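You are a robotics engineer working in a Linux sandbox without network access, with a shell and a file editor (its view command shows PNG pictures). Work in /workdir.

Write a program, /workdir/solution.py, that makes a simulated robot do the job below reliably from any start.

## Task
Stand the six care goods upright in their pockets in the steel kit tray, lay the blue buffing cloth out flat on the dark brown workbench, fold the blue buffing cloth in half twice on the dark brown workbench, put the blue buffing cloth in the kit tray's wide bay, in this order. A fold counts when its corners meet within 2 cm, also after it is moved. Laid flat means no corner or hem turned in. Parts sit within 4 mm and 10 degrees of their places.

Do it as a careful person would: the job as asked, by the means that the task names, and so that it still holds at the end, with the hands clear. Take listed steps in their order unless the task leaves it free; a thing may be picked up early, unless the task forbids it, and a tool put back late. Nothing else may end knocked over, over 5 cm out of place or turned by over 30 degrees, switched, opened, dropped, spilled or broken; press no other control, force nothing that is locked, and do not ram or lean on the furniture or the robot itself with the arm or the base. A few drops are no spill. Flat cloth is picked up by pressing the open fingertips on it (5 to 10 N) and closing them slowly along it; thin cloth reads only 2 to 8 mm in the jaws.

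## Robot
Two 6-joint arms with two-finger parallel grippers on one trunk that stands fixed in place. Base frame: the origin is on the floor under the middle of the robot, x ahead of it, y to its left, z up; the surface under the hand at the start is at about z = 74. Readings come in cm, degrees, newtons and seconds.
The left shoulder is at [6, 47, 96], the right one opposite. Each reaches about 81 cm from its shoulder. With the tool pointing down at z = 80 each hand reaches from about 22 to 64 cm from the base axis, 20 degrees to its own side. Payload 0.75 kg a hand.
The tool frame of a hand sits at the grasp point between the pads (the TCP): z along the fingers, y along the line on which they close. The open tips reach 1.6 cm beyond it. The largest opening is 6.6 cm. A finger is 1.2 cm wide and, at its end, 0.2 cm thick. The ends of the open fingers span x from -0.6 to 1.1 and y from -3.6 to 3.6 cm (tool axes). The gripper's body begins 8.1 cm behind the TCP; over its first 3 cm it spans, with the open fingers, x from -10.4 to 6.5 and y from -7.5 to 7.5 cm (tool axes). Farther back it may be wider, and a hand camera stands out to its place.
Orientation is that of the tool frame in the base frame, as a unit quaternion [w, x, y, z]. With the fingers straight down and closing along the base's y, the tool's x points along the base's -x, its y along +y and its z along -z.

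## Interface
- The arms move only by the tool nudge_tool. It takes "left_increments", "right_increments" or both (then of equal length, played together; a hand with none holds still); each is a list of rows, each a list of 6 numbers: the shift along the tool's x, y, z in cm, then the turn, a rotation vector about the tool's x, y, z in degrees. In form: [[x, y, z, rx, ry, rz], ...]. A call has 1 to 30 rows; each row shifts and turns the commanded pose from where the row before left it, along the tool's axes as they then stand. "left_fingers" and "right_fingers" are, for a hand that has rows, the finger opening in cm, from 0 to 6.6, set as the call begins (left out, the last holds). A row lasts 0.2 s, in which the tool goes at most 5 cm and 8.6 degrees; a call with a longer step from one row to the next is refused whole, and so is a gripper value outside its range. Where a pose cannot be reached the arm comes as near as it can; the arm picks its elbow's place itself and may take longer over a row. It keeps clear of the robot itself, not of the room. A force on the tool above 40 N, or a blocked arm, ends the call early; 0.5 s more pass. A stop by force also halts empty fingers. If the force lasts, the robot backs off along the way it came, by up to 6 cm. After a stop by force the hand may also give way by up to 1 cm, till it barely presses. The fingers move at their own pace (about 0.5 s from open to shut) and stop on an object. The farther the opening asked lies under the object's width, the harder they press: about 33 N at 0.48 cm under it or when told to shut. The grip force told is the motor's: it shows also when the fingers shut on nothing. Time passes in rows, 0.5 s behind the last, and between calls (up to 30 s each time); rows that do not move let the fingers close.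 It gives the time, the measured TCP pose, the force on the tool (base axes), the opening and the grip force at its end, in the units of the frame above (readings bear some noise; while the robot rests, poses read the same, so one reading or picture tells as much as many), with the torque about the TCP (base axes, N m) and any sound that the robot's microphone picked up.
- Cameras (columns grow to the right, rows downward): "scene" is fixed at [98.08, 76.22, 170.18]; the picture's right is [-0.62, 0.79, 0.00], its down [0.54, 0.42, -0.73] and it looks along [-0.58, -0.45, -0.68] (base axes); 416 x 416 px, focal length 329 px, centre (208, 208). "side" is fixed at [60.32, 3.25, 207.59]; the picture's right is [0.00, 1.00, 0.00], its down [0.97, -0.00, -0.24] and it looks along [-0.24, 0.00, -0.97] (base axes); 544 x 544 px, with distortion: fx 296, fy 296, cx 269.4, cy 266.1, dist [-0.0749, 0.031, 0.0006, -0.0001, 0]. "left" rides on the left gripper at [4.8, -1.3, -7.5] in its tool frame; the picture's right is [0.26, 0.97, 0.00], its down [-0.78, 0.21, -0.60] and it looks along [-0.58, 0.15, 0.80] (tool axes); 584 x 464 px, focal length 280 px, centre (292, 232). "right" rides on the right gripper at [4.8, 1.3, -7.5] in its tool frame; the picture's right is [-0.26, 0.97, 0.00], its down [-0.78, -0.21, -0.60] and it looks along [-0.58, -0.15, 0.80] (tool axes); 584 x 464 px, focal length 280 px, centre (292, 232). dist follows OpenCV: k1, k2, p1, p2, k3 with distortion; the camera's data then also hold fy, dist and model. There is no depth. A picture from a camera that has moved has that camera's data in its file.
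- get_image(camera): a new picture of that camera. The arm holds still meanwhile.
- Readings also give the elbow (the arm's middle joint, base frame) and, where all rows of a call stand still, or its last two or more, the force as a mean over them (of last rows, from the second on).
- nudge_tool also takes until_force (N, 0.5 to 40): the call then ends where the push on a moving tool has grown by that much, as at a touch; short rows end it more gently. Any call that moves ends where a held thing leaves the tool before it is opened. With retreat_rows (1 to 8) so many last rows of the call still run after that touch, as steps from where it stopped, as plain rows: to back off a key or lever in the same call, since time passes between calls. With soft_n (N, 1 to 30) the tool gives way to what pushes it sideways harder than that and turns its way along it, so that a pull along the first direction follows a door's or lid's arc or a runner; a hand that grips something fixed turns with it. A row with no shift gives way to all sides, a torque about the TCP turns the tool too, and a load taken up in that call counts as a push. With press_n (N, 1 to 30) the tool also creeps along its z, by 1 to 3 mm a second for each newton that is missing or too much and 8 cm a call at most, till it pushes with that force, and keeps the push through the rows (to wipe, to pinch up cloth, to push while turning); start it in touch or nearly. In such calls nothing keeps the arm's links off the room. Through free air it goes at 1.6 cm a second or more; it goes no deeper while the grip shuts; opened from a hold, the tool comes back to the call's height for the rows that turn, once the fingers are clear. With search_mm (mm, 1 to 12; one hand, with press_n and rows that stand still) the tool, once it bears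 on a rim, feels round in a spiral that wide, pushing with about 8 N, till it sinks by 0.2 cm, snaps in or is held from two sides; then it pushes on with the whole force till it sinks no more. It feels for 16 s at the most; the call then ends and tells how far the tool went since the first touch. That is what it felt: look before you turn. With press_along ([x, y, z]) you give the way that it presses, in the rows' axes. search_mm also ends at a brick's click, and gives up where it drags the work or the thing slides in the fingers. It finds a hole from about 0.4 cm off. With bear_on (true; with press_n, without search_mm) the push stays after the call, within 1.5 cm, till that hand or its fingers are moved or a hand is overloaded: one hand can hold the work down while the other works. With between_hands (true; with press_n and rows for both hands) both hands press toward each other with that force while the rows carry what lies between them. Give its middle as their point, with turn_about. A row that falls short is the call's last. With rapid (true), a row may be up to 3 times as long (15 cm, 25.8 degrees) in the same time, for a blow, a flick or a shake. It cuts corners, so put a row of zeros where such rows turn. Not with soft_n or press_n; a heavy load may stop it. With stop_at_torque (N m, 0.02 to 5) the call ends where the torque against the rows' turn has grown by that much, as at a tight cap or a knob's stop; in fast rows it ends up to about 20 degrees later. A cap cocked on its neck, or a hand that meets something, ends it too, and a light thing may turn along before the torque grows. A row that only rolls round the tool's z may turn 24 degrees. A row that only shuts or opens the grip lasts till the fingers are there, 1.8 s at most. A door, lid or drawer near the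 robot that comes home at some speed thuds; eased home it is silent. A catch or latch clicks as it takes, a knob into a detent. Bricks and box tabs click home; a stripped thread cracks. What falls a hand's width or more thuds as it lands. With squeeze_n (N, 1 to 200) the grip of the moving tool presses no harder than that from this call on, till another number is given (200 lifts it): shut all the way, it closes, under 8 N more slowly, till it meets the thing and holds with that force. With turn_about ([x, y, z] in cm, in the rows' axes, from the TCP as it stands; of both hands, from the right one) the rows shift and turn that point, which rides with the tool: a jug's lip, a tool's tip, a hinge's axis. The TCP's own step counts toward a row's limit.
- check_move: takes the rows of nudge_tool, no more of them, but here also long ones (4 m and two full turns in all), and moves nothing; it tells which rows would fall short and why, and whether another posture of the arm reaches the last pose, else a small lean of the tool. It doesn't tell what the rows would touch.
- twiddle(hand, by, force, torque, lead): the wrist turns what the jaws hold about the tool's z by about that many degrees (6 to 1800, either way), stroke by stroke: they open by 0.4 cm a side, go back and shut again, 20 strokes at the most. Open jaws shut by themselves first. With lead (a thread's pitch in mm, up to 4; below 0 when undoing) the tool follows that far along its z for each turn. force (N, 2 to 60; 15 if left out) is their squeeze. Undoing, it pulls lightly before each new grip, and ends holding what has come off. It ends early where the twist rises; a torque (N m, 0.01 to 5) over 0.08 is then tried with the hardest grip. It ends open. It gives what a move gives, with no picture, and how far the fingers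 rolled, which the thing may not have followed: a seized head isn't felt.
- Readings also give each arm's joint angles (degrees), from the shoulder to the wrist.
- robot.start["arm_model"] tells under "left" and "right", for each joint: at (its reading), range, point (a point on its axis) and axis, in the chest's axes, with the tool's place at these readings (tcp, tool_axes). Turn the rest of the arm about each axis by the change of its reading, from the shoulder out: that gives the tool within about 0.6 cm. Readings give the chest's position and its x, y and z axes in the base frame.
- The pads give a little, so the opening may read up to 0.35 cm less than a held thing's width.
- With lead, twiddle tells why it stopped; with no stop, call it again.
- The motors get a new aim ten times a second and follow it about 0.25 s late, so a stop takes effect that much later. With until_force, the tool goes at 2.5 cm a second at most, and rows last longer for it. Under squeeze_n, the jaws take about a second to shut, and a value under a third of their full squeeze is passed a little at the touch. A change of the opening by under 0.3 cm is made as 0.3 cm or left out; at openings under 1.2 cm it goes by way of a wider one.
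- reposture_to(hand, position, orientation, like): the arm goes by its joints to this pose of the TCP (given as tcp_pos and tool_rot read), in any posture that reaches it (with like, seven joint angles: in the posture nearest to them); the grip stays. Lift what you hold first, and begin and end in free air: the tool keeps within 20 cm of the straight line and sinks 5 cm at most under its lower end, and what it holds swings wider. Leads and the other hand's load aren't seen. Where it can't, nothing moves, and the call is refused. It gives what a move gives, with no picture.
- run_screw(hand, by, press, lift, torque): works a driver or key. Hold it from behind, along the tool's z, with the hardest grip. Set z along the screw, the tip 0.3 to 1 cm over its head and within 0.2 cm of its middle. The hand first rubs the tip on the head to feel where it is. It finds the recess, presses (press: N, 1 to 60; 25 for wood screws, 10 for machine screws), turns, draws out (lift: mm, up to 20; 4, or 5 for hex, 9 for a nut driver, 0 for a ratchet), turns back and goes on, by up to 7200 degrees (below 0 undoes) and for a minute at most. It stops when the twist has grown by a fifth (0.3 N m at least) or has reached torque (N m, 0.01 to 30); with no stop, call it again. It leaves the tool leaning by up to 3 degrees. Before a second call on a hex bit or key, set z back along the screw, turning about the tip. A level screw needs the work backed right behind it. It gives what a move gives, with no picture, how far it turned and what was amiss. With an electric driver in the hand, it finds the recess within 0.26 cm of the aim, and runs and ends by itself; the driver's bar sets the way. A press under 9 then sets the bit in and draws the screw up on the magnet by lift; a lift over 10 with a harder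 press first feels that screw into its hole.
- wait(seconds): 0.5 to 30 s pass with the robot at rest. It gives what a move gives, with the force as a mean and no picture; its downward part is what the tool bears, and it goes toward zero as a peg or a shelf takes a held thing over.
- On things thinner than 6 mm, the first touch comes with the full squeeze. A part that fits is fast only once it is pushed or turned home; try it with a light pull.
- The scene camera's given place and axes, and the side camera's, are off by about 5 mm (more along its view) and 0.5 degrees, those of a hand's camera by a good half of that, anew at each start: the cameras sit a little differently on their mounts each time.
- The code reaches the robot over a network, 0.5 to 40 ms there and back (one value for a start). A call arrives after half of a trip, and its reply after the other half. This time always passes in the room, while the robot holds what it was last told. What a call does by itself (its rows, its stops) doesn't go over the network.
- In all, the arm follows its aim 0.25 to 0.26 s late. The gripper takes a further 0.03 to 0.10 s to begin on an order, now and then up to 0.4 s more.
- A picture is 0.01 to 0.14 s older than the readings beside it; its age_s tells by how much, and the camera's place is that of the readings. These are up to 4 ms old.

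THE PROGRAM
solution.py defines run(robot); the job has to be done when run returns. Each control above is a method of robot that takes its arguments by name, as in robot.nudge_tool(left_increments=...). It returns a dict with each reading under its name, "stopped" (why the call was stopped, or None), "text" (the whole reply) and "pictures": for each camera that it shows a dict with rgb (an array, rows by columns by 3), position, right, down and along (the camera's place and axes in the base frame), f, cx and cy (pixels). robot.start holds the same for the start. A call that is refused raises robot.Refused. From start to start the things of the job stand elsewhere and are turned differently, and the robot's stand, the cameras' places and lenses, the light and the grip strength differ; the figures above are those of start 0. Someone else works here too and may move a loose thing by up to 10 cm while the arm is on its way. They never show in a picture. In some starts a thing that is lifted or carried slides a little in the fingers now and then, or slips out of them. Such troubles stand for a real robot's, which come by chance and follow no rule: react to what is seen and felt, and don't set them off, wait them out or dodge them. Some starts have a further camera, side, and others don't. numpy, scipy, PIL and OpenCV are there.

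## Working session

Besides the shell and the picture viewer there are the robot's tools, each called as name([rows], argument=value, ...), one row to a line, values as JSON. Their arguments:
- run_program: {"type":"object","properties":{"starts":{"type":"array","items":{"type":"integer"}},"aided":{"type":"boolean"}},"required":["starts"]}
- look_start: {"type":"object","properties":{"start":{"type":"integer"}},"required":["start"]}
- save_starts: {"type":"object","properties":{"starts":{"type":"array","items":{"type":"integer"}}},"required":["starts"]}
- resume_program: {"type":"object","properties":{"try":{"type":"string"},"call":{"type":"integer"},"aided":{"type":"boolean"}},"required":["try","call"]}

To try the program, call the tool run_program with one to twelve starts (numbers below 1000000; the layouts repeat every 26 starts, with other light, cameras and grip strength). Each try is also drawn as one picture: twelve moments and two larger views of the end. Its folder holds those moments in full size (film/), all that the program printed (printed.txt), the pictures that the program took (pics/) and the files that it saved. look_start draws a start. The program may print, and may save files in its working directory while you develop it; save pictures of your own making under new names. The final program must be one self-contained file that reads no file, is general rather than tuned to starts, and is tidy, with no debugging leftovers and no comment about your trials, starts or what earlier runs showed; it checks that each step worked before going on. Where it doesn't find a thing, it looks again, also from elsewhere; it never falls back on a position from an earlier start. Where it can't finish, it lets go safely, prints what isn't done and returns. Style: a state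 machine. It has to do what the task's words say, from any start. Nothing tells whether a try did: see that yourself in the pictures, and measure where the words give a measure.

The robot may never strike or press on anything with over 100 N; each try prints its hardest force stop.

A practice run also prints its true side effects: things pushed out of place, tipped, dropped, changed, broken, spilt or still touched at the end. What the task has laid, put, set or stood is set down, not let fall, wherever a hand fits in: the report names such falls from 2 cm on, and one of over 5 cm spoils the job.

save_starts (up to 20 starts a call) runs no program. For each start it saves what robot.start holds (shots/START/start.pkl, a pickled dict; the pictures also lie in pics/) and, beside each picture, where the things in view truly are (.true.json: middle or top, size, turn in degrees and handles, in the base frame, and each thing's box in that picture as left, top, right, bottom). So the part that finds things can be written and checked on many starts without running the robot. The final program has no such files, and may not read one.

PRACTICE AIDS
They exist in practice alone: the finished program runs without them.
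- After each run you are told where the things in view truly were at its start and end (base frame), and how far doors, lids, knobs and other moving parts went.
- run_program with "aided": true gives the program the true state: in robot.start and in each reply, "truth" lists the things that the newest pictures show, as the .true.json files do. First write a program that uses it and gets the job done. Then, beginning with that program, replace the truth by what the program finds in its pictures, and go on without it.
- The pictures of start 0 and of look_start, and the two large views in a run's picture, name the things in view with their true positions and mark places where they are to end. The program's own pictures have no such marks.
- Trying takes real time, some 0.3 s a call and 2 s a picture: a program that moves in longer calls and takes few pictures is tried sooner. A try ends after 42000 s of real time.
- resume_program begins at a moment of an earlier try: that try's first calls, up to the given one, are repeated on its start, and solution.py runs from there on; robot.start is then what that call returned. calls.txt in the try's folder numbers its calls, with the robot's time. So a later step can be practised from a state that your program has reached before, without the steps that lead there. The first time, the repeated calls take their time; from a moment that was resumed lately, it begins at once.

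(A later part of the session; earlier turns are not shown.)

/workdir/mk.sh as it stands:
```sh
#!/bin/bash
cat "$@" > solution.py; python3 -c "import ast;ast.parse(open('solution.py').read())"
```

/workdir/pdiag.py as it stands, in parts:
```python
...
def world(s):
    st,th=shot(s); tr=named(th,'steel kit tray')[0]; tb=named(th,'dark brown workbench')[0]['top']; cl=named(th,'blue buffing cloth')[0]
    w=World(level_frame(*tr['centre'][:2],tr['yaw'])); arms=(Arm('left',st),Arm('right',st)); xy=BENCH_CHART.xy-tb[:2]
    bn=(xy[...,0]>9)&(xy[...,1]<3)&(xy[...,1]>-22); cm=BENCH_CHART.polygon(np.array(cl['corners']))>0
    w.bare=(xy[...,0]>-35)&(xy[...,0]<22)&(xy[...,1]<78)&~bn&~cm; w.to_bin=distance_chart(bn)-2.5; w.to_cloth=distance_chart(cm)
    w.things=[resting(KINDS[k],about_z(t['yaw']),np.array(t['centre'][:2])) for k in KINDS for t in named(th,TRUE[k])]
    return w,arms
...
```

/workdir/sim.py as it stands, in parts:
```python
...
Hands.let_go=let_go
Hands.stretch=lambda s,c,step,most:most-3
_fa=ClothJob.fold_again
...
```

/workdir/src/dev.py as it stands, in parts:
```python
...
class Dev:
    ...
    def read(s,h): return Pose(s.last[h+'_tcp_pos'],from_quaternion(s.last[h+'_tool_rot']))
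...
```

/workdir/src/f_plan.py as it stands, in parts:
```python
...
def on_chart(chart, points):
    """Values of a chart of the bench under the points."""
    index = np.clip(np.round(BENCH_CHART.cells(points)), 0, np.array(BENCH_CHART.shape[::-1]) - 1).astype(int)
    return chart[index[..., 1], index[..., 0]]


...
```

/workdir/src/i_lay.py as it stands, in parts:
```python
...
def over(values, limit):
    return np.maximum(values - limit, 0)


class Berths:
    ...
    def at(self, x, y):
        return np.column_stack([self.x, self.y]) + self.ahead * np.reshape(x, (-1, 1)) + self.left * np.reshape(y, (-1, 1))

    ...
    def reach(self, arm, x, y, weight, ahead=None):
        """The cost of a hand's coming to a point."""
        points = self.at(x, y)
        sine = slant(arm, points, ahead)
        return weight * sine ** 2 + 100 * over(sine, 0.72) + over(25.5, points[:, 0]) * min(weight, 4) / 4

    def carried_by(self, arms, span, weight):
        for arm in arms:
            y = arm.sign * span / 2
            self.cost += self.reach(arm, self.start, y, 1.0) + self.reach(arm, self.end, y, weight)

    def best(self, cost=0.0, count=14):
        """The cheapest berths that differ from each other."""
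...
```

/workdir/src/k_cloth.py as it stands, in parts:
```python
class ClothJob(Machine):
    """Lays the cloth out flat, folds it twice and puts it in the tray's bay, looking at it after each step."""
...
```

```bash
cd /workdir && cat src/j_job.py
```

```text
# ---------------------------------------------------------------- the job

# x, y, z, heading of the camera, lean
SURVEY_POSES = ((42, 20, 106, -25, 20), (40, 50, 106, 10, 20), (40, 8, 108, -90, 10), (34, 8, 108, -150, -15))
MORE_SURVEY_POSES = ((50, 35, 104, 0, 10), (36, 50, 106, -90, 0), (40, 20, 106, 90, 0), (36, 30, 106, 180, -10))
RIGHT_POSES = ((40, -12, 104, 45, 0), (36, -25, 102, -40, -10), (40, -14, 102, 140, 0), (44, -4, 100, 30, 30),
               (34, -18, 106, -110, 0))


class Machine:
    """A state machine. Each state is a method that returns the next one; after trouble, `recover` names it."""

    def __init__(self):
        self.attempts = collections.Counter()

    def run(self, state):
        while state:
            try:
                state = state()
            except Trouble as trouble:
                state = self.recover(state, trouble)

    def attempt(self, what, limit):
        """Count a try at something; false once it has been tried too often."""
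        self.attempts[what] += 1
        return self.attempts[what] <= limit


class Job(Machine):
    """Gets to know the bench and the arms, and stands the goods in their pockets."""

    def __init__(self, robot):
        super().__init__()
        self.body = Body(robot)
        self.left, self.right = self.body.arms
        self.calibration = self.world = self.grain = self.blank = None
        self.transfer = self.held = None

    def visit(self, arm, poses):
        """Look from those of the poses, all high above the bench, that are in reach."""
        views = []
        for x, y, z, yaw, lean in poses:
            q = arm.joints_for(Pose([x, y, z], pointing_down(yaw, lean)), np.zeros(6))
            if q is not None:
                self.body.travel(arm, q, fingers=OPEN)
                views.append(self.body.look(arm))
        return views

    # getting to know the bench and the arms

    def wake(self):
        for arm in self.body.arms:
            self.body.synchronise(arm)
        return self.find_tray

    def guess_tray(self):
        """The tray's rough place by the fixed cameras, or by the left hand's if they do not show it well."""
        for arm in self.body.arms:
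            self.body.park(arm)
        guesses = [search_tray(self.body.picture(camera)) for camera in self.body.fixed_cameras]
        if max(score for score, _ in guesses) < 0.3 or not self.attempt("tray by the fixed cameras", 2):
            self.attempts["tray by the fixed cameras"] = 0
            guesses = [search_tray(view) for view in self.visit(self.left, MORE_SURVEY_POSES)]
        return max(guesses, key=lambda guess: guess[0])[1]

    def find_tray(self):
        for arm in self.body.arms:
            arm.errors[:] = 0
        self.calibration = Calibration(self.body.arms, self.guess_tray())
        return self.calibrate_left

    def calibrate_left(self):
        """Learn the left arm's faults from how it sees the tray from several sides."""
        arm, calibration = self.left, self.calibration
        self.blank = self.body.look(arm)
        views, options, good = [self.blank], calibration.viewpoints(arm, self.blank), 0
        while good < 5:
            if not options or len(views) > good + 3:
                raise Trouble("the tray is not where it was seen")
            q, _ = options.pop(int(np.argmax([calibration.gain(arm, *option) for option in options])))
            self.body.travel(arm, q, fingers=OPEN)
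            views.append(self.body.look(arm))
            align_view(views[-1], calibration.tray)
            share, information = fit_view(views[-1], calibration.tray)
            good += share > 0.7 and calibration.add(arm, views[-1], information)
        arm.mount = fit_mount(arm, views)
        self.world = World(calibration.tray)
        return self.survey

    def calibrate_right(self):
        """Learn the right arm's faults from the bench's mottle, as the left hand's camera charted it."""
        arm = self.right
        self.body.park(self.left)
        views, good = self.visit(arm, RIGHT_POSES), 0
        for view in views:
            view.pose = arm.camera_at(view.q)[0]
            matches, information = fit_to_bench(view, self.grain)
            good += matches >= 12 and self.calibration.add(arm, view, information, of_tray=False)
        if good < 3:
            raise Trouble("the right hand's camera does not know the bench again")
        arm.mount = fit_mount(arm, views)
        self.body.park(arm)
        return self.choose

    def locate_tray(self):
        """Look at the whole tray with the empty left hand, and find it anew if it has been moved. Returns the view."""
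        arm, world = self.left, self.world
        self.body.park(self.right)
        for tries in range(4):
            places = list(itertools.islice(arm.viewpoints(world.tray.apply([STRIP / 2, 0, FOAM]), (28, 33, 38), 87), 8))
            if not places:
                break
            self.body.travel(arm, places[tries * 3 % len(places)], fingers=OPEN)
            view = self.body.look(arm)
            world.tray_touched()
            if world.track_tray(view):
                return view
            world.move_tray(search_tray(view, world.tray.p[:2] - 34, world.tray.p[:2] + 34)[1])
            world.tray_touched(3)
            if world.track_tray(view):
                return view
            world.move_tray(self.guess_tray())
        raise Trouble("the tray is not found")

    # the goods

    def seated(self, view, pocket):
        """The good that a view shows standing in a pocket, or None."""
        world, view = self.world, copy.copy(view)
        thing = world.in_pocket(pocket)
        seat, distance = thing.pose, norm(thing.middle - view.pose.p)
        for other in world.things:
            if other.pocket not in (None, pocket) and norm(other.middle - view.pose.p) < distance:
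                view.hide(other.points, 2)
        if view.shows(view.project(thing.points[thing.points[:, 2] > FOAM])).mean() < 0.5:
            return None
        thing.fit(view, np.eye(3), (0.2, 0.2, 0.4, 2, 2, 2), 0.5)
        miss = seat.twist_to(thing.pose)
        P('  seated', pocket, '%.2f %.2f' % (thing.score, thing.sharpness), miss)
        least = 0.3 if any(other.pocket == pocket and other.checked for other in world.things) else 0.62
        return thing if thing.score > least and norm(miss[:2]) < 0.7 and miss[2] < 0.6 and norm(miss[3:5]) < 9 else None

    def identify(self, views):
        """Work out from the views which goods stand in their pockets and where the others are."""
        world = self.world
        world.things = [world.in_pocket(pocket, True) for pocket in range(len(POCKETS))
                        if any(self.seated(view, pocket) for view in views)]
        for name, kind in KINDS.items():
            placed = [thing for thing in world.things if thing.kind is kind]
            lacking, loose = sum(pocket[0] == name for pocket in POCKETS) - len(placed), []
            for upright in (True, False):
                if sum(thing.score > 0.8 for thing in loose) < lacking:
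                    for level, view in itertools.product((BENCH, FLOOR, FOAM), views):
                        loose += spot(view, kind, lambda p: world.on_bench(p) and world.level_at(p) == level, level, upright)
                    loose = distinct([thing for thing in loose if thing.score > 0.6
                                      and all(norm(thing.middle - other.middle) > 3 for other in placed)], views)
            world.things += loose[:lacking]

    def survey(self):
        """Find the tray and all the goods, in their pockets or not."""
        views = [self.locate_tray()] + self.visit(self.left, SURVEY_POSES)
        if self.grain is None:
            grains = [bench_grain(view) for view in views]
            self.grain = sum(grain for grain, _ in grains) / np.maximum(sum(bare for _, bare in grains), 1)
        self.identify(views)
        if len(self.world.things) < len(POCKETS):
            views += self.visit(self.left, MORE_SURVEY_POSES)
            self.identify(views)
        self.world.chart(views)
        for t in self.world.things: P(t.kind.name, t.pocket, round(t.score, 2), t.middle, round(heading(t.pose.R[:, 0])), t.upright)
        return self.choose if self.right.mount is not self.right.given_mount else self.calibrate_right

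    def choose(self):
        loose = [thing for thing in self.world.things if thing.pocket is None and self.attempts[thing.kind.name] < 14]
        self.transfer = plan_next(self.world, self.body.arms, loose)
        if self.transfer is None:
            done = sum(thing.pocket is not None for thing in self.world.things) == len(POCKETS)
            return None if done or not self.attempt("look for more goods", 2) else self.survey
        self.attempts[self.transfer.thing.kind.name] += 1
        t = self.transfer; P('PLAN', t.thing.kind.name, t.arm.side, 'lean', t.lean, 'askew', t.askew, 'width', t.width, 'pocket', t.pocket, t.thing.middle, '->', t.target.p, 'cost %.1f' % t.cost)
        return self.approach

    def approach(self):
        """Bring the open hand near the thing and look at it closely."""
        transfer, body = self.transfer, self.body
        arm, thing = transfer.arm, transfer.thing
        body.park(body.other(arm))
        body.rise(arm)
        body.travel(arm, transfer.viewpoint(self.blank), 85, transfer.wide)
        view, before = body.look(arm), thing.pose
        others = spot(view, thing.kind, lambda p: norm(p - thing.middle) < 4, thing.points[:, 2].min(), thing.upright)
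        thing.refit(view)
        P('  close look %.2f' % thing.score, before.twist_to(thing.pose), [round(o.score, 2) for o in others])
        if others and others[0].score > max(thing.score + 0.03, 0.7):
            thing.pose = others[0].pose
            return self.choose
        if thing.score < 0.55:
            raise Trouble("the %s is not where it was seen" % thing.kind.name)
        if any(arm.joints_for(tool, transfer.joints) is None for tool in transfer.way_in()):
            return self.choose
        return self.grip

    def grip(self):
        """Lower the fingers round the thing, shut them and lift it a little."""
        transfer, body = self.transfer, self.body
        arm, thing = transfer.arm, transfer.thing
        high, standoff, tool = transfer.way_in()
        body.travel(arm, arm.joints_for(high, transfer.joints), 85)
        body.move(arm, [standoff], 2.0)
        body.settle([arm], 0.4)
        view = body.look(arm)
        P('  standoff %.2f %.2f' % (view.shows(view.project(thing.points)).mean(), thing.agreement(view)))
        if view.shows(view.project(thing.points)).mean() > 0.5 and thing.agreement(view) < 0.35:
            raise Trouble("the %s is not under the hand" % thing.kind.name)
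        body.move(arm, [tool], 1.0)
        before = thing.pose
        thing.fit(body.look(arm), np.eye(3), (1, 1, 0.2, 0.3, 0.3, 5 * bool(thing.kind.symmetry) + 0.1), 0.6)
        P('  at grasp %.2f %.2f' % (thing.score, thing.sharpness), before.twist_to(thing.pose), 'tool miss', arm.tool.twist_to(thing.pose @ transfer.approach))
        if thing.score < 0.45:
            raise Trouble("the %s is not between the fingers" % thing.kind.name)
        tool = thing.pose @ transfer.approach
        if norm(arm.tool.p - tool.p) > 0.3 and arm.joints_for(tool) is not None:
            body.move(arm, [tool], 0.6, free=False)
            body.settle([arm], 0.3)
        body.fingers([arm], 0.0, squeeze_n=thing.kind.squeeze)
        P('  gripped', arm.opening, arm.grip, arm.tool.twist_to(tool))
        if not transfer.width - 0.6 < arm.opening < transfer.width + 0.5 + abs(transfer.askew) / 20:
            raise Trouble("the fingers did not close on the %s" % thing.kind.name)
        if transfer.askew:
            thing.pose = resting(thing.kind, about_z(transfer.askew) @ thing.pose.R, thing.middle[:2]).pose
            return self.release
        self.held = transfer.grasp.inverse()
        body.move(arm, [arm.tool_at(arm.goal).shifted(3.0 * UP)], 1.0, free=False)
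        self.look_at_held()
        return self.carry

    def holds(self):
        return self.held is not None and self.transfer.arm.opening > self.transfer.width - 0.7

    def look_at_held(self):
        """Measure how the thing sits in the fingers; returns the view."""
        arm, kind = self.transfer.arm, self.transfer.thing.kind
        if not self.holds():
            raise Trouble("the %s has left the fingers" % kind.name)
        view, tool = self.body.look(arm), arm.tool
        thing = Thing(kind, tool @ self.held).refit_held(view, tool)
        before = self.held
        if thing.score > 0.45:
            self.held = tool.inverse() @ thing.pose
        LOG[-1]['held'] = (kind.name, thing.pose.p, thing.pose.R)
        P('  held %.2f %.2f' % (thing.score, thing.sharpness), before.twist_to(self.held), arm.opening)
        view.hide(thing.points, 5)
        return view

    def carry(self):
        transfer = self.transfer
        arm = transfer.arm
        end = (transfer.target @ self.held.inverse()).shifted((3.6 if transfer.pocket is not None else 2.0) * UP)
        joints = arm.line(transfer.path(self.world, arm.tool_at(arm.goal), end, self.held), 2.2)
        if joints is None:
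            high = arm.joints_for(end.shifted(6 * UP), np.zeros(6))
            if high is None:
                raise Trouble("the %s hand cannot carry the %s there" % (arm.side, transfer.thing.kind.name))
            self.body.rise(arm, 90)
            self.body.travel(arm, high, 90)
            self.body.move(arm, [end], 2.0)
        else:
            self.body.follow({arm: joints})
        return self.set_down if transfer.pocket is None else self.seat

    def set_down(self):
        """Stand the held thing on the bench."""
        transfer, body = self.transfer, self.body
        arm, kind = transfer.arm, transfer.thing.kind
        self.look_at_held()
        tool = transfer.target @ self.held.inverse()
        body.move(arm, [tool.shifted(1.0 * UP)], 1.2)
        body.settle([arm], 0.3)
        body.move(arm, [tool.shifted(-0.35 * UP)], 0.4, free=False)
        transfer.thing.pose = resting(kind, transfer.target.R, (arm.tool @ self.held).apply(kind.middle)[:2]).pose
        P('  set down', (arm.tool @ self.held).p, arm.force)
        return self.release

    def seat(self):
        """Line the held thing up over its pocket by sight and ease it in, a corner first."""
        transfer, body, world = self.transfer, self.body, self.world
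        arm, place = transfer.arm, world.tray.inverse() @ transfer.target
        tool_for = lambda pose: seat @ pose @ self.held.inverse()
        straight = lambda height: tool_for(Pose(height * UP, np.eye(3)))
        height = lambda: seat.local((arm.tool @ self.held).p)[2]
        seat = transfer.target
        for tries in range(5):
            world.tray_touched(1.0 if tries else 0.5)
            sighting = world.track_tray(self.look_at_held())
            for rise in (7, 12):
                if (not sighting or sighting[1] > 0.12) and arm.joints_for(straight(rise)) is not None:
                    body.move(arm, [straight(rise)], 2.0)
                    sighting = world.track_tray(self.look_at_held()) or sighting
            if not sighting:
                raise Trouble("the tray is not where it was seen")
            seat, transfer.target = sighting[0] @ place, world.tray @ place
            entries = transfer.entries(world, self.held)
            if not entries:
                break
            above, *inward = entries[tries // 2 % len(entries)]
            body.move(arm, [tool_for(above.shifted(0.8 * UP))], 1.6)
            body.move(arm, [tool_for(above)], 0.5)
            sighting = world.track_tray(self.look_at_held()) or sighting
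            seat = sighting[0] @ place
            P('  ABOVE', len(entries), turn_of(above.R), (seat.inverse() @ arm.tool @ self.held).twist_to(above), 'doubt %.2f' % sighting[1])
            body.move(arm, [tool_for(inward[0])], 0.3, free=False)
            P('  DIP', (seat.inverse() @ arm.tool @ self.held).twist_to(inward[0]), arm.force)
            body.move(arm, [tool_for(pose) for pose in inward[1:]], 0.35, free=False)
            self.look_at_held()
            P('  UPRIGHT', (seat.inverse() @ arm.tool @ self.held).twist_to(inward[-1]), arm.force)
            if height() < 1.55 and (arm.tool @ self.held).R[2, 2] > 0.985:
                lowest = max(0.05, FOAM + 0.1 - straight(0).apply(finger_points(1, 0))[:, 2].min())
                body.move(arm, [straight(0.7), straight(min(lowest, 0.7))], 0.4, free=False)
                P('  HOME %.2f' % lowest, (seat.inverse() @ arm.tool @ self.held).p, arm.force)
                if height() < lowest + 0.6:
                    transfer.thing.pose, transfer.thing.pocket = transfer.target, transfer.pocket
                    return self.release
            body.move(arm, [arm.tool_at(arm.goal).shifted(2.4 * UP)], 0.6, free=False)
        raise Trouble("the %s does not go into its pocket" % transfer.thing.kind.name)

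    def release(self):
        """Let go and back off; what was put in a pocket is checked."""
        transfer, body = self.transfer, self.body
        arm = transfer.arm
        body.fingers([arm], transfer.wide if transfer.pocket is None else transfer.loose)
        self.held = None
        body.move(arm, [transfer.standoff(arm.tool_at(arm.goal))], 1.2, free=False)
        body.rise(arm)
        if transfer.pocket is not None:
            body.fingers([arm], OPEN)
            close = body.look(arm)
            views = (close, self.locate_tray())
            P('  TRUE', [(t['centre'], t['yaw'], t['tilt']) for t in true(transfer.thing.kind.name)], self.world.tray.p)
            if not any(self.seated(view, transfer.pocket) for view in views):
                raise Trouble("the %s does not sit in its pocket" % transfer.thing.kind.name)
            transfer.thing.checked = True
        return self.choose

    def put_aside(self):
        """Stand the held thing somewhere on the bench, to be taken anew."""
        transfer = copy.copy(self.transfer)
        arm = transfer.arm
        foot = (arm.tool @ self.held).apply(transfer.thing.kind.points)[:, 2].min()
        self.body.move(arm, [arm.tool_at(arm.goal).shifted(max(RIM + 0.4 - foot, 0) * UP)], 0.8, free=False)
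        self.look_at_held()
        transfer.thing.pose, transfer.joints = arm.tool @ self.held, arm.goal
        transfer.grasp = transfer.approach = self.held.inverse()
        transfer = plan_standing(self.world, [transfer], self.left.shoulder[:2])
        if transfer is None:
            raise Trouble("there is no place to stand the %s" % self.transfer.thing.kind.name)
        self.transfer = transfer
        return self.carry

    # when a step fails

    def recover(self, state, trouble):
        P('TROUBLE', state.__name__, trouble)
        if not self.attempt("trouble", 14):
            return None
        if self.holds():
            return self.put_aside
        return self.back_off

    def back_off(self):
        """Open the hands, lift them clear and look at everything anew."""
        self.held = None
        for arm in self.body.arms:
            if arm.tool.p[2] < 90 and self.transfer and arm is self.transfer.arm:
                self.body.fingers([arm], max(arm.opening, self.transfer.loose))
            self.body.rise(arm)
        return self.survey if self.world else self.find_tray

    def finish(self):
        P('DONE', [t.pocket for t in self.world.things])
        for arm in self.body.arms:
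            self.body.rise(arm)
            self.body.park(arm)
```

```bash
cd /workdir && cat src/b_cam.py | sed -n 1,130p; timeout 100 python3 sim.py 1 -v 2>&1 | cut -c1-230 | head -24
```

```text
# ---------------------------------------------------------------- pictures

# Ranges of log(red / green), log(blue / green) and log brightness, each relative to the bench.
COLOURS = {"bench": ((-0.09, 0.09), (-0.09, 0.08), (-0.7, 0.55)),
           "red": ((0.55, 9), (-0.4, 0.3), (-9, 9)),
           "yellow": ((0.0, 0.45), (-9, -0.6), (-9, 9)),
           "green": ((-9, -0.27), (-0.8, -0.12), (-9, 9)),
           "pink": ((0.18, 0.55), (0.06, 0.4), (-9, 9)),
           "orange": ((0.31, 0.62), (-0.7, -0.22), (-9, 9)),
           "wood": ((0.08, 0.34), (-0.62, -0.22), (-9, 9)),
           "cream": ((-0.11, 0.1), (-0.32, -0.07), (0.3, 9)),
           "white": ((-0.18, 0.1), (-0.07, 0.16), (0.15, 9)),
           "blue": ((-9, -0.15), (0.14, 9), (-9, 9))}


class View:
    """A picture with its camera's pose (x right, y down, z along) and lens."""

    def __init__(self, picture):
        self.rgb = np.ascontiguousarray(picture["rgb"][:, :, :3], np.uint8)
        axes = np.column_stack([picture["right"], picture["down"], picture["along"]])
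        self.pose = Pose(picture["position"], Rotation.from_matrix(axes).as_matrix())
        self.focal = vec(picture["f"], picture.get("fy", picture["f"]))
        self.centre = vec(picture["cx"], picture["cy"]) - 0.5
        self.dist = np.array(picture["dist"], float) if "dist" in picture else None
        self.size = vec(self.rgb.shape[1], self.rgb.shape[0])
        self.hidden = np.zeros(self.rgb.shape[:2], np.uint8)
        self.smooth = cv2.GaussianBlur(self.rgb.astype(np.float32), (0, 0), 0.7) + 8
        self.shade = np.log(self.smooth.mean(2))
        red, green, blue = cv2.split(np.log(self.smooth))
        self.tint = np.dstack([red - green, blue - green, self.shade])
        clipped = 0.3 * np.clip((self.smooth - 245) / 12, 0, 1) * (self.smooth.min(2, keepdims=True) < 220)
        self.tint_bounds = [self.tint - np.dstack([clipped[..., 1], clipped[..., 1], 0 * self.shade]),
                            self.tint + np.dstack([clipped[..., 0], clipped[..., 2], 0 * self.shade])]
        self.bench_tint = vec(0.06, -0.02, 4.15)
        self.likenesses = {}
        self.blockers = []

    def likeness(self, colour):
        """How much each pixel looks like a colour, from 0 to 1."""
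        if colour not in self.likenesses:
            low, high = (np.array(COLOURS[colour]).T + self.bench_tint).astype(np.float32)
            least, most = self.tint_bounds
            inside = np.minimum(most - low, high - least) / np.float32((0.08, 0.08, 0.3))
            self.likenesses[colour] = np.clip(inside.min(2) + 0.5, 0, 1)
        return self.likenesses[colour]

    def measure_bench(self):
        """The bench's tint in this picture, or None if little of it shows."""
        pixels = self.project(Chart((30, -25), (58, 25), 1.0).points(BENCH))
        tints = sample(self.tint, pixels)[self.shows(pixels)]
        tints = tints[(np.abs(tints - vec(0.06, -0.02, 4.15)) < (0.17, 0.17, 0.7)).all(1)]
        return np.median(tints, axis=0) if len(tints) > 200 else None

    def pixels(self, local):
        """Pixels of points given in the camera's frame."""
        flat = local[..., :2] / np.maximum(local[..., 2:], 0.2)
        if self.dist is not None:
            k1, k2, p1, p2, k3 = self.dist
            flat = np.clip(flat, -1.5, 1.5)
            x, y = flat[..., 0], flat[..., 1]
            r2 = x * x + y * y
            gain = 1 + r2 * (k1 + r2 * (k2 + r2 * k3))
            flat = np.stack([x * gain + 2 * p1 * x * y + p2 * (r2 + 2 * x * x),
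                             y * gain + 2 * p2 * x * y + p1 * (r2 + 2 * y * y)], -1)
        return np.clip(flat * self.focal + self.centre, -2e4, 2e4)

    def project(self, points):
        return self.pixels(self.pose.local(points))

    def rays(self, pixels):
        flat = (np.asarray(pixels, float).reshape(-1, 2) - self.centre) / self.focal
        if self.dist is not None:
            flat = cv2.undistortPoints(flat[:, None], np.eye(3), self.dist)[:, 0]
        return np.column_stack([flat, np.ones(len(flat))]) @ self.pose.R.T

    def on_level(self, pixels, z):
        """Where the pixels' rays meet the level plane at height z."""
        rays = self.rays(pixels)
        return self.pose.p + rays * ((z - self.pose.p[2]) / np.minimum(rays[:, 2], -1e-3))[:, None]

    def frames(self, pixels, margin=2):
        return ((pixels >= margin) & (pixels <= self.size - 1 - margin)).all(-1)

    def shows(self, pixels, margin=2):
        """Which pixels lie in the picture and behind nothing that is known to be in the way."""
        index = np.clip(np.round(pixels), 0, self.size - 1).astype(int)
        return self.frames(pixels, margin) & (self.hidden[index[..., 1], index[..., 0]] == 0)

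    def outline(self, points, grow=0):
        """Mask of the convex hull of the points."""
        mask = np.zeros(self.rgb.shape[:2], np.uint8)
        local = self.pose.local(points)
        if (local[:, 2] > 0.2).any():
            hull = cv2.convexHull(np.round(self.pixels(local)).astype(np.int32))
            cv2.fillConvexPoly(mask, hull, 1)
            if grow:
                cv2.polylines(mask, [hull], True, 1, 2 * grow)
        return mask

    def hide(self, points, grow=3):
        """Note a convex body that stands in the way."""
        self.hidden = self.hidden | self.outline(points, grow)
        self.blockers = self.blockers + [spatial.ConvexHull(points).equations]

    def covered(self, points):
        """Which points lie behind one of the bodies that are known to be in the way."""
        covered = np.zeros(len(points), bool)
        for faces in self.blockers:
            outside = faces[:, :3] @ self.pose.p + faces[:, 3]
            rate = (points - self.pose.p) @ faces[:, :3].T + 1e-9
            enters = np.where(rate < 0, -outside / rate, 0).max(1)
            covered |= enters < np.where(rate > 0, -outside / rate, 1).min(1).clip(None, 1)
        return covered

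    def normals(self, points, tangents, outward):
        """Pixels of edge points, and the edges' unit normals in the picture on the side of `outward`."""
        pixels = self.project(points)
        along = self.project(points + 0.05 * tangents) - pixels
        normals = np.column_stack([-along[:, 1], along[:, 0]])
        side = ((self.project(points + 0.05 * outward) - pixels) * normals).sum(1)
        return pixels, normals * (np.sign(side) / (np.linalg.norm(normals, axis=1) + 1e-9))[:, None]


class Chart:
    """A level raster in some frame: columns along its x, rows along its y."""

    def __init__(self, low, high, cell, frame=None):
```

```bash
cd /workdir && timeout 100 python3 -u sim.py 1 -v 2>&1 | cut -c1-230 | head -24; sed -n 130,192p src/b_cam.py
```

```text
== layout 1 tray [37.1 32. ] -91 table [ 60.  -30.5]
  shape [14.93 22.26] fill 0.696 [0.1 0.9 2.1 0.2]
SPREAD area 231 []
 plan [38.   3.6] [ 58.  -13.8] [(array([40.25,  1.35]), 229, 0.0), (array([ 55.5 , -11.55]), 49, 14.0)] lay [40.  -8.5] 0 -1 hang 22.0 cost 0.2
  offset [-0.02  0.01] misfit 0.2 cloth 24
  pressed right lean 14.0 [-0.4 -0.3 -0.9] F -0.1
  pinched right 0.37
  offset [ 0.01 -0.03] misfit 0.2 cloth 23
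  pressed left lean 0.0 [-0.2  0.3 -0.8] F 0.0
  pinched left 0.37
  shape [23.2 47.6] fill 0.630 [0.  0.  7.8 7.7]
SPREAD area 696 [(2.9, array([29., 15.]), array([ 52., -15.])), (2.9, array([ 29., -32.]), array([52., -2.])), (6.7, array([29., 15.]), array([52., -2.])), (6.9, array([ 29., -32.]), array([ 52., -15.]))]
 plan [28.8 15.4] [ 28.8 -32.2] [(array([29.3 , 12.15]), 0, 0.0), (array([ 29.3 , -28.95]), 0, 0.0)] lay [40.  -8.5] 0 -1 hang 22.0 cost 0.2
  offset [0.01 0.03] misfit 0.1 cloth 21
  pressed right lean 0.0 [-0.2 -0.1 -0.2] F -0.1
  pinched right 0.37
  offset [ 0.   -0.02] misfit 0.1 cloth 21
  pressed left lean 0.0 [-0.2  0.3 -0.4] F 0.0
  pinched left 0.37
  why {'room right 3': 80}
  shape [23.2 47.6] fill 0.630 [0.  0.  7.8 7.7]
SPREAD area 696 [(2.9, array([29., 15.]), array([ 52., -15.])), (2.9, array([ 29., -32.]), array([52., -2.])), (6.7, array([29., 15.]), array([52., -2.])), (6.9, array([ 29., -32.]), array([ 52., -15.]))]
 plan [28.8 15.4] [ 28.8 -32.2] [(array([29.3 , 12.15]), 0, 0.0), (array([ 29.3 , -28.95]), 0, 0.0)] lay [40.  -8.5] 0 -1 hang 22.0 cost 0.2
  offset [0.01 0.03] misfit 0.1 cloth 21
    def __init__(self, low, high, cell, frame=None):
        self.low, self.cell = np.array(low, float), cell
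        self.frame = frame or Pose(np.zeros(3), np.eye(3))
        self.xy = np.stack(np.meshgrid(np.arange(low[0], high[0], cell), np.arange(low[1], high[1], cell)), -1)
        self.shape = self.xy.shape[:2]

    def points(self, z):
        return self.frame.apply(np.dstack([self.xy, np.full(self.shape, z)]))

    def cells(self, points):
        return (np.asarray(points, float)[..., :2] - self.low) / self.cell

    def places(self, cells):
        return self.low + np.asarray(cells, float) * self.cell

    def polygon(self, points):
        mask = np.zeros(self.shape, np.uint8)
        return cv2.fillPoly(mask, [np.round(self.cells(points) * 16).astype(np.int32)], 1, shift=4)


def sample(image, pixels):
    """Values of an image at an array of pixels, interpolated."""
    pixels = np.asarray(pixels, np.float32)
    grid = pixels.reshape(-1, pixels.shape[-2], 2)
    values = cv2.remap(image, grid, None, cv2.INTER_LINEAR, borderMode=cv2.BORDER_CONSTANT)
    return values.reshape(pixels.shape[:-1] + image.shape[2:])


def profiles(image, pixels, normals, reach):
    """Values across edges at half-pixel steps, averaged a little along them."""
    steps = np.arange(-reach, reach + 0.01, 0.5)
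    across = pixels[:, None] + steps[None, :, None] * normals[:, None]
    along = normals[:, None, ::-1] * vec(1, -1)
    return steps, sum(sample(image, across + k * along) for k in (-1, 0, 1)) / 3


def peaks(steps, strength, least, ample, weights=None):
    """For each row, the offset of its clearest peak near the middle, and whether it has one."""
    inner = strength[:, 1:-1]
    is_peak = (inner >= strength[:, :-2]) & (inner > strength[:, 2:]) & (inner > least)
    score = np.where(is_peak, np.minimum(inner, ample) * np.exp(-0.5 * (steps[1:-1] / steps[-1]) ** 2), 0)
    around = np.clip(score.argmax(1)[:, None] + 1 + np.arange(-3, 4), 0, len(steps) - 1)
    share = np.take_along_axis(np.maximum(strength if weights is None else weights, 0), around, 1) ** 2
    return (share * steps[around]).sum(1) / (share.sum(1) + 1e-12), score.max(1) > 0


def robust_fit(misses, start, sureness, rounds=4):
    """Minimise misses(x), scaled to unit noise, under a prior of zero mean and information `sureness`.

    Returns x, the misses at x and the information that they carry."""
    x = np.array(start, float)
    for _ in range(rounds):
        miss = misses(x)
        slope = np.column_stack([(misses(x + step) - miss) / 0.01 for step in 0.01 * np.eye(len(x))])
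        weighted = slope.T / (1 + miss ** 2)
        information = weighted @ slope
        x -= np.linalg.solve(information + sureness, weighted @ miss + sureness @ x)
    return x, misses(x), information


def spread(*deviations):
    """Information matrix of independent errors."""
    return np.diag(1.0 / np.array(deviations, float) ** 2)
```

```bash
cd /workdir && python3 - <<'E'
import re
s=open('src/i_lay.py').read()
s=s.replace("""            self.cost += self.reach(arm, self.start, y, 1.0) + self.reach(arm, self.end, y, weight)
""","""            self.cost += self.reach(arm, self.start, y, 1.0) + self.reach(arm, self.end, y, weight)
            self.cost += 0.25 * over(12.5, on_chart(self.world.to_bin, self.at(self.end, y))) ** 2
""")
open('src/i_lay.py','w').write(s)
s=open('sim.py').read()
s=s.replace("Hands.stretch=lambda","_att=ClothJob.attempt\nClothJob.attempt=lambda s,w,l:_att(s,w,min(l,4))\nHands.stretch=lambda")
open('sim.py','w').write(s)
E
timeout 280 python3 -u sim.py 1 0 2>&1 | cut -c1-230 | head -40
```

```text
== layout 1 tray [37.1 32. ] -91 table [ 60.  -30.5]
 plan [38.   3.6] [ 58.  -13.8] [(array([40.25,  1.35]), 229, 0.0), (array([ 55.5 , -11.55]), 49, 14.0)] lay [40.  -8.5] 0 -1 hang 22.0 cost 0.2
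 plan [28.52 15.2 ] [ 51.6  -15.13] [(array([30.52, 12.45]), 37, 0.0), (array([ 49.35, -13.38]), 37, 0.0)] lay [43.  -5.5] 0 -1 hang 28.0 cost 3.5
  why {'room right 3': 1}
FOLD1 [(array([43., 12.]), -90, 0.0), (array([ 43. , -22.8]), 90, 0.0)] lay [ 38.5 -25. ] 12 -1 cost 2.9
FOLD2 [ 49.84 -42.42] [41.66 -4.33] -90 10 0.0
  why {'joints right': 2}
STOW [41.68 -4.37] 90 0 14.0 way 1 [14.79 19.88]
END ['flat', 'first fold', 'second fold', 'bay'] {'spread': 2, 'first fold': 1, 'second fold': 1, 'stow': 1} calls 137 sim 255 cpu 7
== layout 0 tray [37.7 28.3] -89 table [ 60.  -30.5]
 plan [39.4  2.4] [ 59.4 -15.2] [(array([41.65,  0.4 ]), 251, 7.0), (array([ 57.15, -12.7 ]), 49, 17.0)] lay [ 41.5 -13. ] 0 -1 hang 22.0 cost 0.3
 plan [30.22 10.78] [ 53.   -19.78] [(array([31.72,  8.03]), 37, 0.0), (array([ 50.75, -18.03]), 37, 0.0)] lay [43.  -8.5] 0 -1 hang 28.0 cost 3.7
FOLD1 [(array([43.,  9.]), -90, 0.0), (array([ 43. , -25.8]), 90, 0.0)] lay [ 38.5 -25. ] 12 -1 cost 2.9
FOLD2 [ 49.84 -42.42] [41.66 -4.33] -90 10 0.0
  why {'joints right': 2}
STOW [41.68 -4.37] 90 0 14.0 way 1 [14.79 19.88]
END ['flat', 'first fold', 'second fold', 'bay'] {'spread': 2, 'first fold': 1, 'second fold': 1, 'stow': 1} calls 136 sim 250 cpu 7
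```

```bash
cd /workdir && (timeout 560 python3 -u sim.py 2 3 4 5 6 7 8 9 10 11 12 13 > /tmp/s1.txt 2>&1 & timeout 560 python3 -u sim.py 14 15 16 17 18 19 20 21 22 23 24 25 > /tmp/s2.txt 2>&1; wait); cat /tmp/s1.txt /tmp/s2.txt | grep -v '^ plan' | sed 's/array//g; s/  */ /g' | cut -c1-170
```

```text
== layout 2 tray [40. 24.1] -180 table [ 60. -30.5]
FOLD1 [(([43., 6.]), -90, 0.0), (([ 43. , -28.8]), 90, 0.0)] lay [ 38.5 -26.5] 12 -1 cost 4.6
 why {'joints right': 10}
FOLD2 [ 49.81 -44.04] [41.68 -5.9 ] -90 0 0.0
STOW [41.64 -5.95] 90 0 18.0 way 1 [14.76 19.67]
END ['flat', 'first fold', 'second fold', 'bay'] {'spread': 2, 'first fold': 1, 'second fold': 1, 'stow': 1} calls 139 sim 254 cpu 9
== layout 3 tray [41.6 50.3] 177 table [ 60. -10.5]
FOLD1 [(([43., 18.]), -90, 0.0), (([ 43. , -16.8]), 90, 0.0)] lay [ 34. -28.] 0 -1 cost 8.1
 why {'joints right': 25, 'room right 4': 11, 'room left 2': 1}
FOLD2 [ 41.4 -47.4] [41.4 -8.6] -90 0 0.0
STOW [41.4 -8.6] 90 0 24.0 way 1 [14.8 19.4]
END ['flat', 'first fold', 'second fold', 'bay'] {'spread': 2, 'first fold': 1, 'second fold': 1, 'stow': 1} calls 144 sim 265 cpu 11
== layout 4 tray [36.5 26.9] 171 table [ 55. -35.5]
END ['flat'] {'spread': 5, 'first fold': 3} calls 137 sim 246 cpu 10
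== layout 5 tray [43.8 53. ] -93 table [ 65. -10.5]
PULL [([58.6, 8.2, 74. ])] left [50.5 3.5] 1
FOLD1 [(([47.5, 18. ]), -90, 0.0), (([ 47.5, -16.8]), 90, 0.0)] lay [ 40. -25.] 0 1 cost 6.8
 why {'joints right': 14, 'room right 4': 2}
FOLD2 [ 32.6 -44.4] [32.6 -5.6] -90 -10 0.0
 why {'joints right': 4}
STOW [32.6 -5.6] 90 0 18.0 way 1 [14.8 19.4]
END ['flat', 'first fold', 'second fold', 'bay'] {'spread': 3, 'pull': 1, 'first fold': 1, 'second fold': 1, 'stow': 1} calls 167 sim 324 cpu 13
== layout 6 tray [32.5 26. ] -88 table [ 55. -35.5]
PULL [([28.6, -4.8, 74. ])] right [40. -8.5] -1
FOLD1 [(([39.43, 7.11]), -78, 0.0), (([ 46.68, -27.09]), 102, 0.0)] lay [ 37. -26.5] 6 -1 cost 3.1
 why {'room left 2': 3, 'joints right': 2}
FOLD2 [ 46.47 -45.06] [42.25 -6.35] -90 10 0.0
 why {'joints right': 2}
STOW [42.24 -6.36] 90 0 19.0 way 1 [14.89 19.66]
END ['flat', 'first fold', 'second fold', 'bay'] {'spread': 3, 'pull': 1, 'first fold': 1, 'second fold': 1, 'stow': 1} calls 153 sim 282 cpu 13
== layout 7 tray [35. 27.9] -92 table [ 55. -35.5]
FOLD1 [(([39.43, 7.11]), -78, 0.0), (([ 46.68, -27.09]), 102, 0.0)] lay [ 37. -25.] 6 -1 cost 3.1
 why {'room left 2': 3, 'joints right': 4}
FOLD2 [ 46.46 -43.61] [42.24 -4.91] -90 0 0.0
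STOW [42.21 -4.91] 90 0 16.0 way 1 [14.86 19.7 ]
END ['flat', 'first fold', 'second fold', 'bay'] {'spread': 2, 'first fold': 1, 'second fold': 1, 'stow': 1} calls 141 sim 264 cpu 13
== layout 8 tray [37.6 47.5] -89 table [ 60. -10.5]
FOLD1 [(([43., 18.]), -90, 0.0), (([ 43. , -16.8]), 90, 0.0)] lay [ 35.5 -31. ] 0 1 cost 8.6
 why {'joints right': 68, 'room right 4': 30}
FOLD2 [ 28.2 -50.4] [ 28.2 -11.6] -90 0 0.0
STOW [ 28.2 -11.6] 90 0 28.0 way -1 [14.6 19.4]
END ['flat', 'first fold', 'second fold', 'bay'] {'spread': 2, 'first fold': 1, 'second fold': 1, 'stow': 1} calls 145 sim 275 cpu 23
== layout 9 tray [37.7 30.6] -90 table [ 60. -20.5]
FOLD1 [(([43. , 10.4]), -90, 0.0), (([ 43. , -24.4]), 90, 0.0)] lay [ 35.5 -22. ] 0 -1 cost 6.1
 why {'joints right': 22, 'room right 4': 6}
FOLD2 [ 42.8 -41.4] [42.8 -2.6] -90 -10 0.0
 why {'joints right': 3, 'room right 4': 1}
STOW [42.8 -2.6] 90 0 9.0 way -1 [14.6 19.4]
END ['flat', 'first fold', 'second fold', 'bay'] {'spread': 2, 'first fold': 1, 'second fold': 1, 'stow': 1} calls 136 sim 255 cpu 15
== layout 10 tray [33.7 24.3] -86 table [ 55. -35.5]
END ['flat'] {'spread': 5, 'first fold': 3} calls 137 sim 245 cpu 10
== layout 11 tray [35.2 26.6] 89 table [ 55. -35.5]
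PULL [([24.6, 3.4, 74. ])] left [40. -7.] -1
END ['flat'] {'spread': 5, 'pull': 1, 'first fold': 2} calls 128 sim 235 cpu 10
== layout 12 tray [42.7 53.8] 178 table [ 60. -10.5]
PULL [([52.8, 7.2, 74. ])] left [46. 2.] -1
FOLD1 [(([43., 18.]), -90, 0.0), (([ 43. , -16.8]), 90, 0.0)] lay [ 34. -26.5] 0 -1 cost 8.1
 why {'joints right': 27, 'room right 4': 11}
FOLD2 [ 41.4 -45.8] [41.4 -7. ] -90 10 0.0
 why {'joints right': 2}
STOW [41.4 -7. ] 90 0 19.0 way 1 [14.8 19.4]
END ['flat', 'first fold', 'second fold', 'bay'] {'spread': 3, 'pull': 1, 'first fold': 1, 'second fold': 1, 'stow': 1} calls 159 sim 310 cpu 12
== layout 13 tray [32.7 28.5] -92 table [ 55. -35.5]
FOLD1 [(([40.92, 8.62]), -78, 0.0), (([ 48.12, -25.6 ]), 102, 0.0)] lay [ 37. -25.] 6 -1 cost 3.1
 why {'room left 2': 3, 'joints right': 4}
FOLD2 [ 46.46 -43.61] [42.24 -4.91] -90 0 0.0
STOW [42.21 -4.91] 90 0 16.0 way 1 [14.86 19.7 ]
END ['flat', 'first fold', 'second fold', 'bay'] {'spread': 2, 'first fold': 1, 'second fold': 1, 'stow': 1} calls 143 sim 272 cpu 12
== layout 14 tray [35.7 24.8] 74 table [ 55. -35.5]
END ['flat'] {'spread': 5, 'first fold': 3} calls 131 sim 242 cpu 10
== layout 15 tray [37.5 45.7] -100 table [ 60. -10.5]
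FOLD1 [(([43., 18.]), -90, 0.0), (([ 43. , -16.8]), 90, 0.0)] lay [ 34. -26.5] 0 -1 cost 8.1
 why {'joints right': 27, 'room right 4': 11}
FOLD2 [ 41.4 -45.8] [41.4 -7. ] -90 10 0.0
 why {'joints right': 2}
STOW [41.4 -7. ] 90 0 19.0 way 1 [14.8 19.4]
END ['flat', 'first fold', 'second fold', 'bay'] {'spread': 2, 'first fold': 1, 'second fold': 1, 'stow': 1} calls 143 sim 274 cpu 9
== layout 16 tray [34.8 27.7] -94 table [ 55. -35.5]
PULL [([ 46. , -14.8, 74. ])] right [40. -8.5] -1
FOLD1 [(([39.43, 7.11]), -78, 0.0), (([ 46.68, -27.09]), 102, 0.0)] lay [ 37. -26.5] 6 -1 cost 3.1
 why {'room left 2': 4, 'joints right': 2}
FOLD2 [ 46.47 -45.06] [42.25 -6.35] -90 10 0.0
 why {'joints right': 2}
STOW [42.24 -6.36] 90 0 19.0 way 1 [14.89 19.66]
END ['flat', 'first fold', 'second fold', 'bay'] {'spread': 3, 'pull': 1, 'first fold': 1, 'second fold': 1, 'stow': 1} calls 151 sim 276 cpu 9
== layout 17 tray [36.3 13.6] 91 table [ 55. -35.5]
 why {'room left 2': 24, 'joints left': 4, 'room left 10': 4, 'joints right': 8}
PULL [([ 27.8, -12.2, 74. ])] right [ 40. -16.] -1
 why {'room left 2': 30, 'room left 9': 6, 'room left 1': 2, 'room left 0': 2}
PULL [([ 22.6, -18. , 74. ])] right [ 40. -16.] -1
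 why {'room left 2': 30, 'room left 9': 6, 'room left 1': 2, 'room left 0': 2}
PULL [([ 22.6, -18. , 74. ])] right [ 40. -16.] -1
 why {'room left 2': 30, 'room left 9': 6, 'room left 1': 2, 'room left 0': 2}
PULL [([ 22.6, -18. , 74. ])] right [ 40. -16.] -1
END [] {'spread': 5, 'pull': 4} calls 83 sim 167 cpu 24
== layout 18 tray [40.3 40.8] -86 table [ 60. -10.5]
FOLD1 [(([43., 18.]), -90, 0.0), (([ 43. , -16.8]), 90, 0.0)] lay [ 35.5 -31. ] 0 1 cost 8.6
 why {'joints right': 61, 'room right 4': 25}
FOLD2 [ 28.2 -50.4] [ 28.2 -11.6] -90 0 0.0
STOW [ 28.2 -11.6] 90 0 28.0 way -1 [14.6 19.4]
END ['flat', 'first fold', 'second fold', 'bay'] {'spread': 2, 'first fold': 1, 'second fold': 1, 'stow': 1} calls 144 sim 269 cpu 19
== layout 19 tray [40.2 51.8] -93 table [ 60. -10.5]
FOLD1 [(([43., 18.]), -90, 0.0), (([ 43. , -16.8]), 90, 0.0)] lay [ 34. -26.5] 0 -1 cost 8.1
 why {'joints right': 27, 'room right 4': 11}
FOLD2 [ 41.4 -45.8] [41.4 -7. ] -90 10 0.0
 why {'joints right': 2}
STOW [41.4 -7. ] 90 0 19.0 way 1 [14.8 19.4]
END ['flat', 'first fold', 'second fold', 'bay'] {'spread': 2, 'first fold': 1, 'second fold': 1, 'stow': 1} calls 142 sim 272 cpu 9
== layout 20 tray [38. 33.4] -90 table [ 60. -30.5]
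FOLD1 [(([41.5, 15. ]), -90, 0.0), (([ 41.5, -19.8]), 90, 0.0)] lay [ 38.5 -25. ] 12 -1 cost 2.9
FOLD2 [ 49.84 -42.42] [41.66 -4.33] -90 10 0.0
 why {'joints right': 2}
STOW [41.68 -4.37] 90 0 14.0 way 1 [14.79 19.88]
END ['flat', 'first fold', 'second fold', 'bay'] {'spread': 2, 'first fold': 1, 'second fold': 1, 'stow': 1} calls 139 sim 262 cpu 12
== layout 21 tray [37.5 46.2] -92 table [ 60. -10.5]
PULL [([52.4, 9.4, 74. ])] left [46. 2.] -1
FOLD1 [(([43., 18.]), -90, 0.0), (([ 43. , -16.8]), 90, 0.0)] lay [ 34. -28.] 0 -1 cost 8.1
 why {'joints right': 25, 'room right 4': 11, 'room left 2': 1}
FOLD2 [ 41.4 -47.4] [41.4 -8.6] -90 0 0.0
STOW [41.4 -8.6] 90 0 24.0 way 1 [14.8 19.4]
END ['flat', 'first fold', 'second fold', 'bay'] {'spread': 3, 'pull': 1, 'first fold': 1, 'second fold': 1, 'stow': 1} calls 162 sim 317 cpu 12
== layout 22 tray [32.8 28.1] -94 table [ 55. -35.5]
FOLD1 [(([40.92, 8.62]), -78, 0.0), (([ 48.12, -25.6 ]), 102, 0.0)] lay [ 37. -25.] 6 -1 cost 3.1
 why {'room left 2': 3, 'joints right': 4}
FOLD2 [ 46.46 -43.61] [42.24 -4.91] -90 0 0.0
STOW [42.21 -4.91] 90 0 16.0 way 1 [14.86 19.7 ]
END ['flat', 'first fold', 'second fold', 'bay'] {'spread': 2, 'first fold': 1, 'second fold': 1, 'stow': 1} calls 143 sim 272 cpu 9
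== layout 23 tray [39.5 43.4] -89 table [ 60. -10.5]
 why {'joints right': 16, 'apart': 24}
PULL [([47.4, 2.4, 74. ])] left [46. 2.] -1
FOLD1 [(([43., 18.]), -90, 0.0), (([ 43. , -16.8]), 90, 0.0)] lay [ 34. -26.5] 0 -1 cost 8.1
 why {'joints right': 27, 'room right 4': 11}
FOLD2 [ 41.4 -45.8] [41.4 -7. ] -90 10 0.0
 why {'joints right': 2}
STOW [41.4 -7. ] 90 0 19.0 way -1 [14.8 19.4]
END ['flat', 'first fold', 'second fold', 'bay'] {'spread': 3, 'pull': 1, 'first fold': 1, 'second fold': 1, 'stow': 1} calls 156 sim 299 cpu 12
== layout 24 tray [32.7 21.2] 94 table [ 50. -40.5]
END ['flat'] {'spread': 5, 'first fold': 3} calls 137 sim 244 cpu 11
== layout 25 tray [34.7 22.7] 7 table [ 55. -35.5]
END ['flat'] {'spread': 5, 'first fold': 3} calls 138 sim 246 cpu 11
```

```bash
cd /workdir
./mk.sh src/[a-k]_*.py src/dev3.py; cat sm.sh look.sh multi.sh
```

```text
#!/bin/bash
# summary of a run: sm.sh 012 [pattern]
for d in runs/$1_start*; do echo "== $d"; grep -E "${2:-TROUBLE|STOP|DONE|Error|REFUSED}" $d/out.txt | cut -c1-${3:-150}; done
#!/bin/bash
# look.sh run n cols scale : key log lines + last n pictures of all cameras but side
d=$(ls -d runs/${1}_start*); grep -E "${G:-VARIANT|RESULT|ALONG| open [0-9]|Error|Trouble|Slip|STOPPED|lifted|PINCH}" $d/out.txt | sed 's/ sides.*//' | cut -c1-170
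python3 mont.py v/a.jpg ${3:-3} ${4:-0.6} $(ls $d/pics/*.png | grep -v side | sort -t/ -k4 -V | tail -${2:-6})
#!/bin/bash
# multi.sh n cols scale runs... : key lines and the last n pictures of each run
n=$1; c=$2; s=$3; shift 3; F=""
for r in "$@"; do d=$(ls -d runs/${r}_start*); echo "== $r"; grep -E "${G:-VARIANT|ALONG|PINCH shut|RESULT two|Error|Trouble|Slip|STOPPED}" $d/out.txt | sed 's/^\[[0-9]* [0-9]*s\] //' | cut -c1-${W:-130}; F="$F $(ls $d/pics/*.png | grep -v side | sort -t/ -k4 -V | tail -$n)"; done
python3 mont.py v/a.jpg $c $s $F
```

resume_program(try="014_start1", call=277, aided=true)

```text
start 1: the program ran to its end; ended at 352 s after 0 calls; force stops 0; side effects: none; picture: runs/119_start1/film.png
truly, at the start (base frame, cm): steel kit tray middle [37.1, 32.0, 75.4], turned -91.0 degrees; polish bottle middle [59.5, 35.2, 78.4], turned -171.0 degrees; wax jar middle [62.9, 8.6, 76.0], turned -174.0 degrees; buffing bar middle [72.6, 32.4, 77.1], turned -46.0 degrees; buffing bar middle [60.2, 19.6, 77.1], turned 83.0 degrees; scouring block middle [75.7, 38.5, 76.3], turned 22.0 degrees; hand brush middle [60.2, 27.6, 76.5], turned -128.0 degrees; blue buffing cloth middle [47.2, -7.3, 76.7], its own corners [[48.4, -13.6, 74.2], [57.3, -13.3, 74.1], [50.3, -12.5, 79.3], [38.9, 1.7, 74.1]], 17% lying open; dark brown workbench top [60.0, -30.5, 74.0], turned -90.0 degrees; kit tray's wide bay top [37.0, 28.5, 74.4], turned -91.0 degrees
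truly, at the end (base frame, cm): steel kit tray middle [37.2, 31.9, 75.4], turned -92.0 degrees; polish bottle middle [28.0, 41.8, 78.8], turned -169.0 degrees; wax jar middle [33.4, 41.6, 76.4], turned -125.0 degrees; buffing bar middle [38.8, 43.3, 77.5], turned -92.0 degrees; buffing bar middle [38.7, 39.5, 77.5], turned 89.0 degrees; scouring block middle [42.9, 41.4, 76.7], turned 88.0 degrees; hand brush middle [47.3, 41.2, 76.9], turned -92.0 degrees; blue buffing cloth middle [47.2, -7.3, 76.7], its own corners [[48.4, -13.6, 74.2], [57.3, -13.3, 74.1], [50.3, -12.5, 79.3], [38.9, 1.7, 74.1]], 17% lying open; dark brown workbench top [60.0, -30.5, 74.0], turned -90.0 degrees; kit tray's wide bay top [37.1, 28.4, 74.4], turned -92.0 degrees
EXC
```

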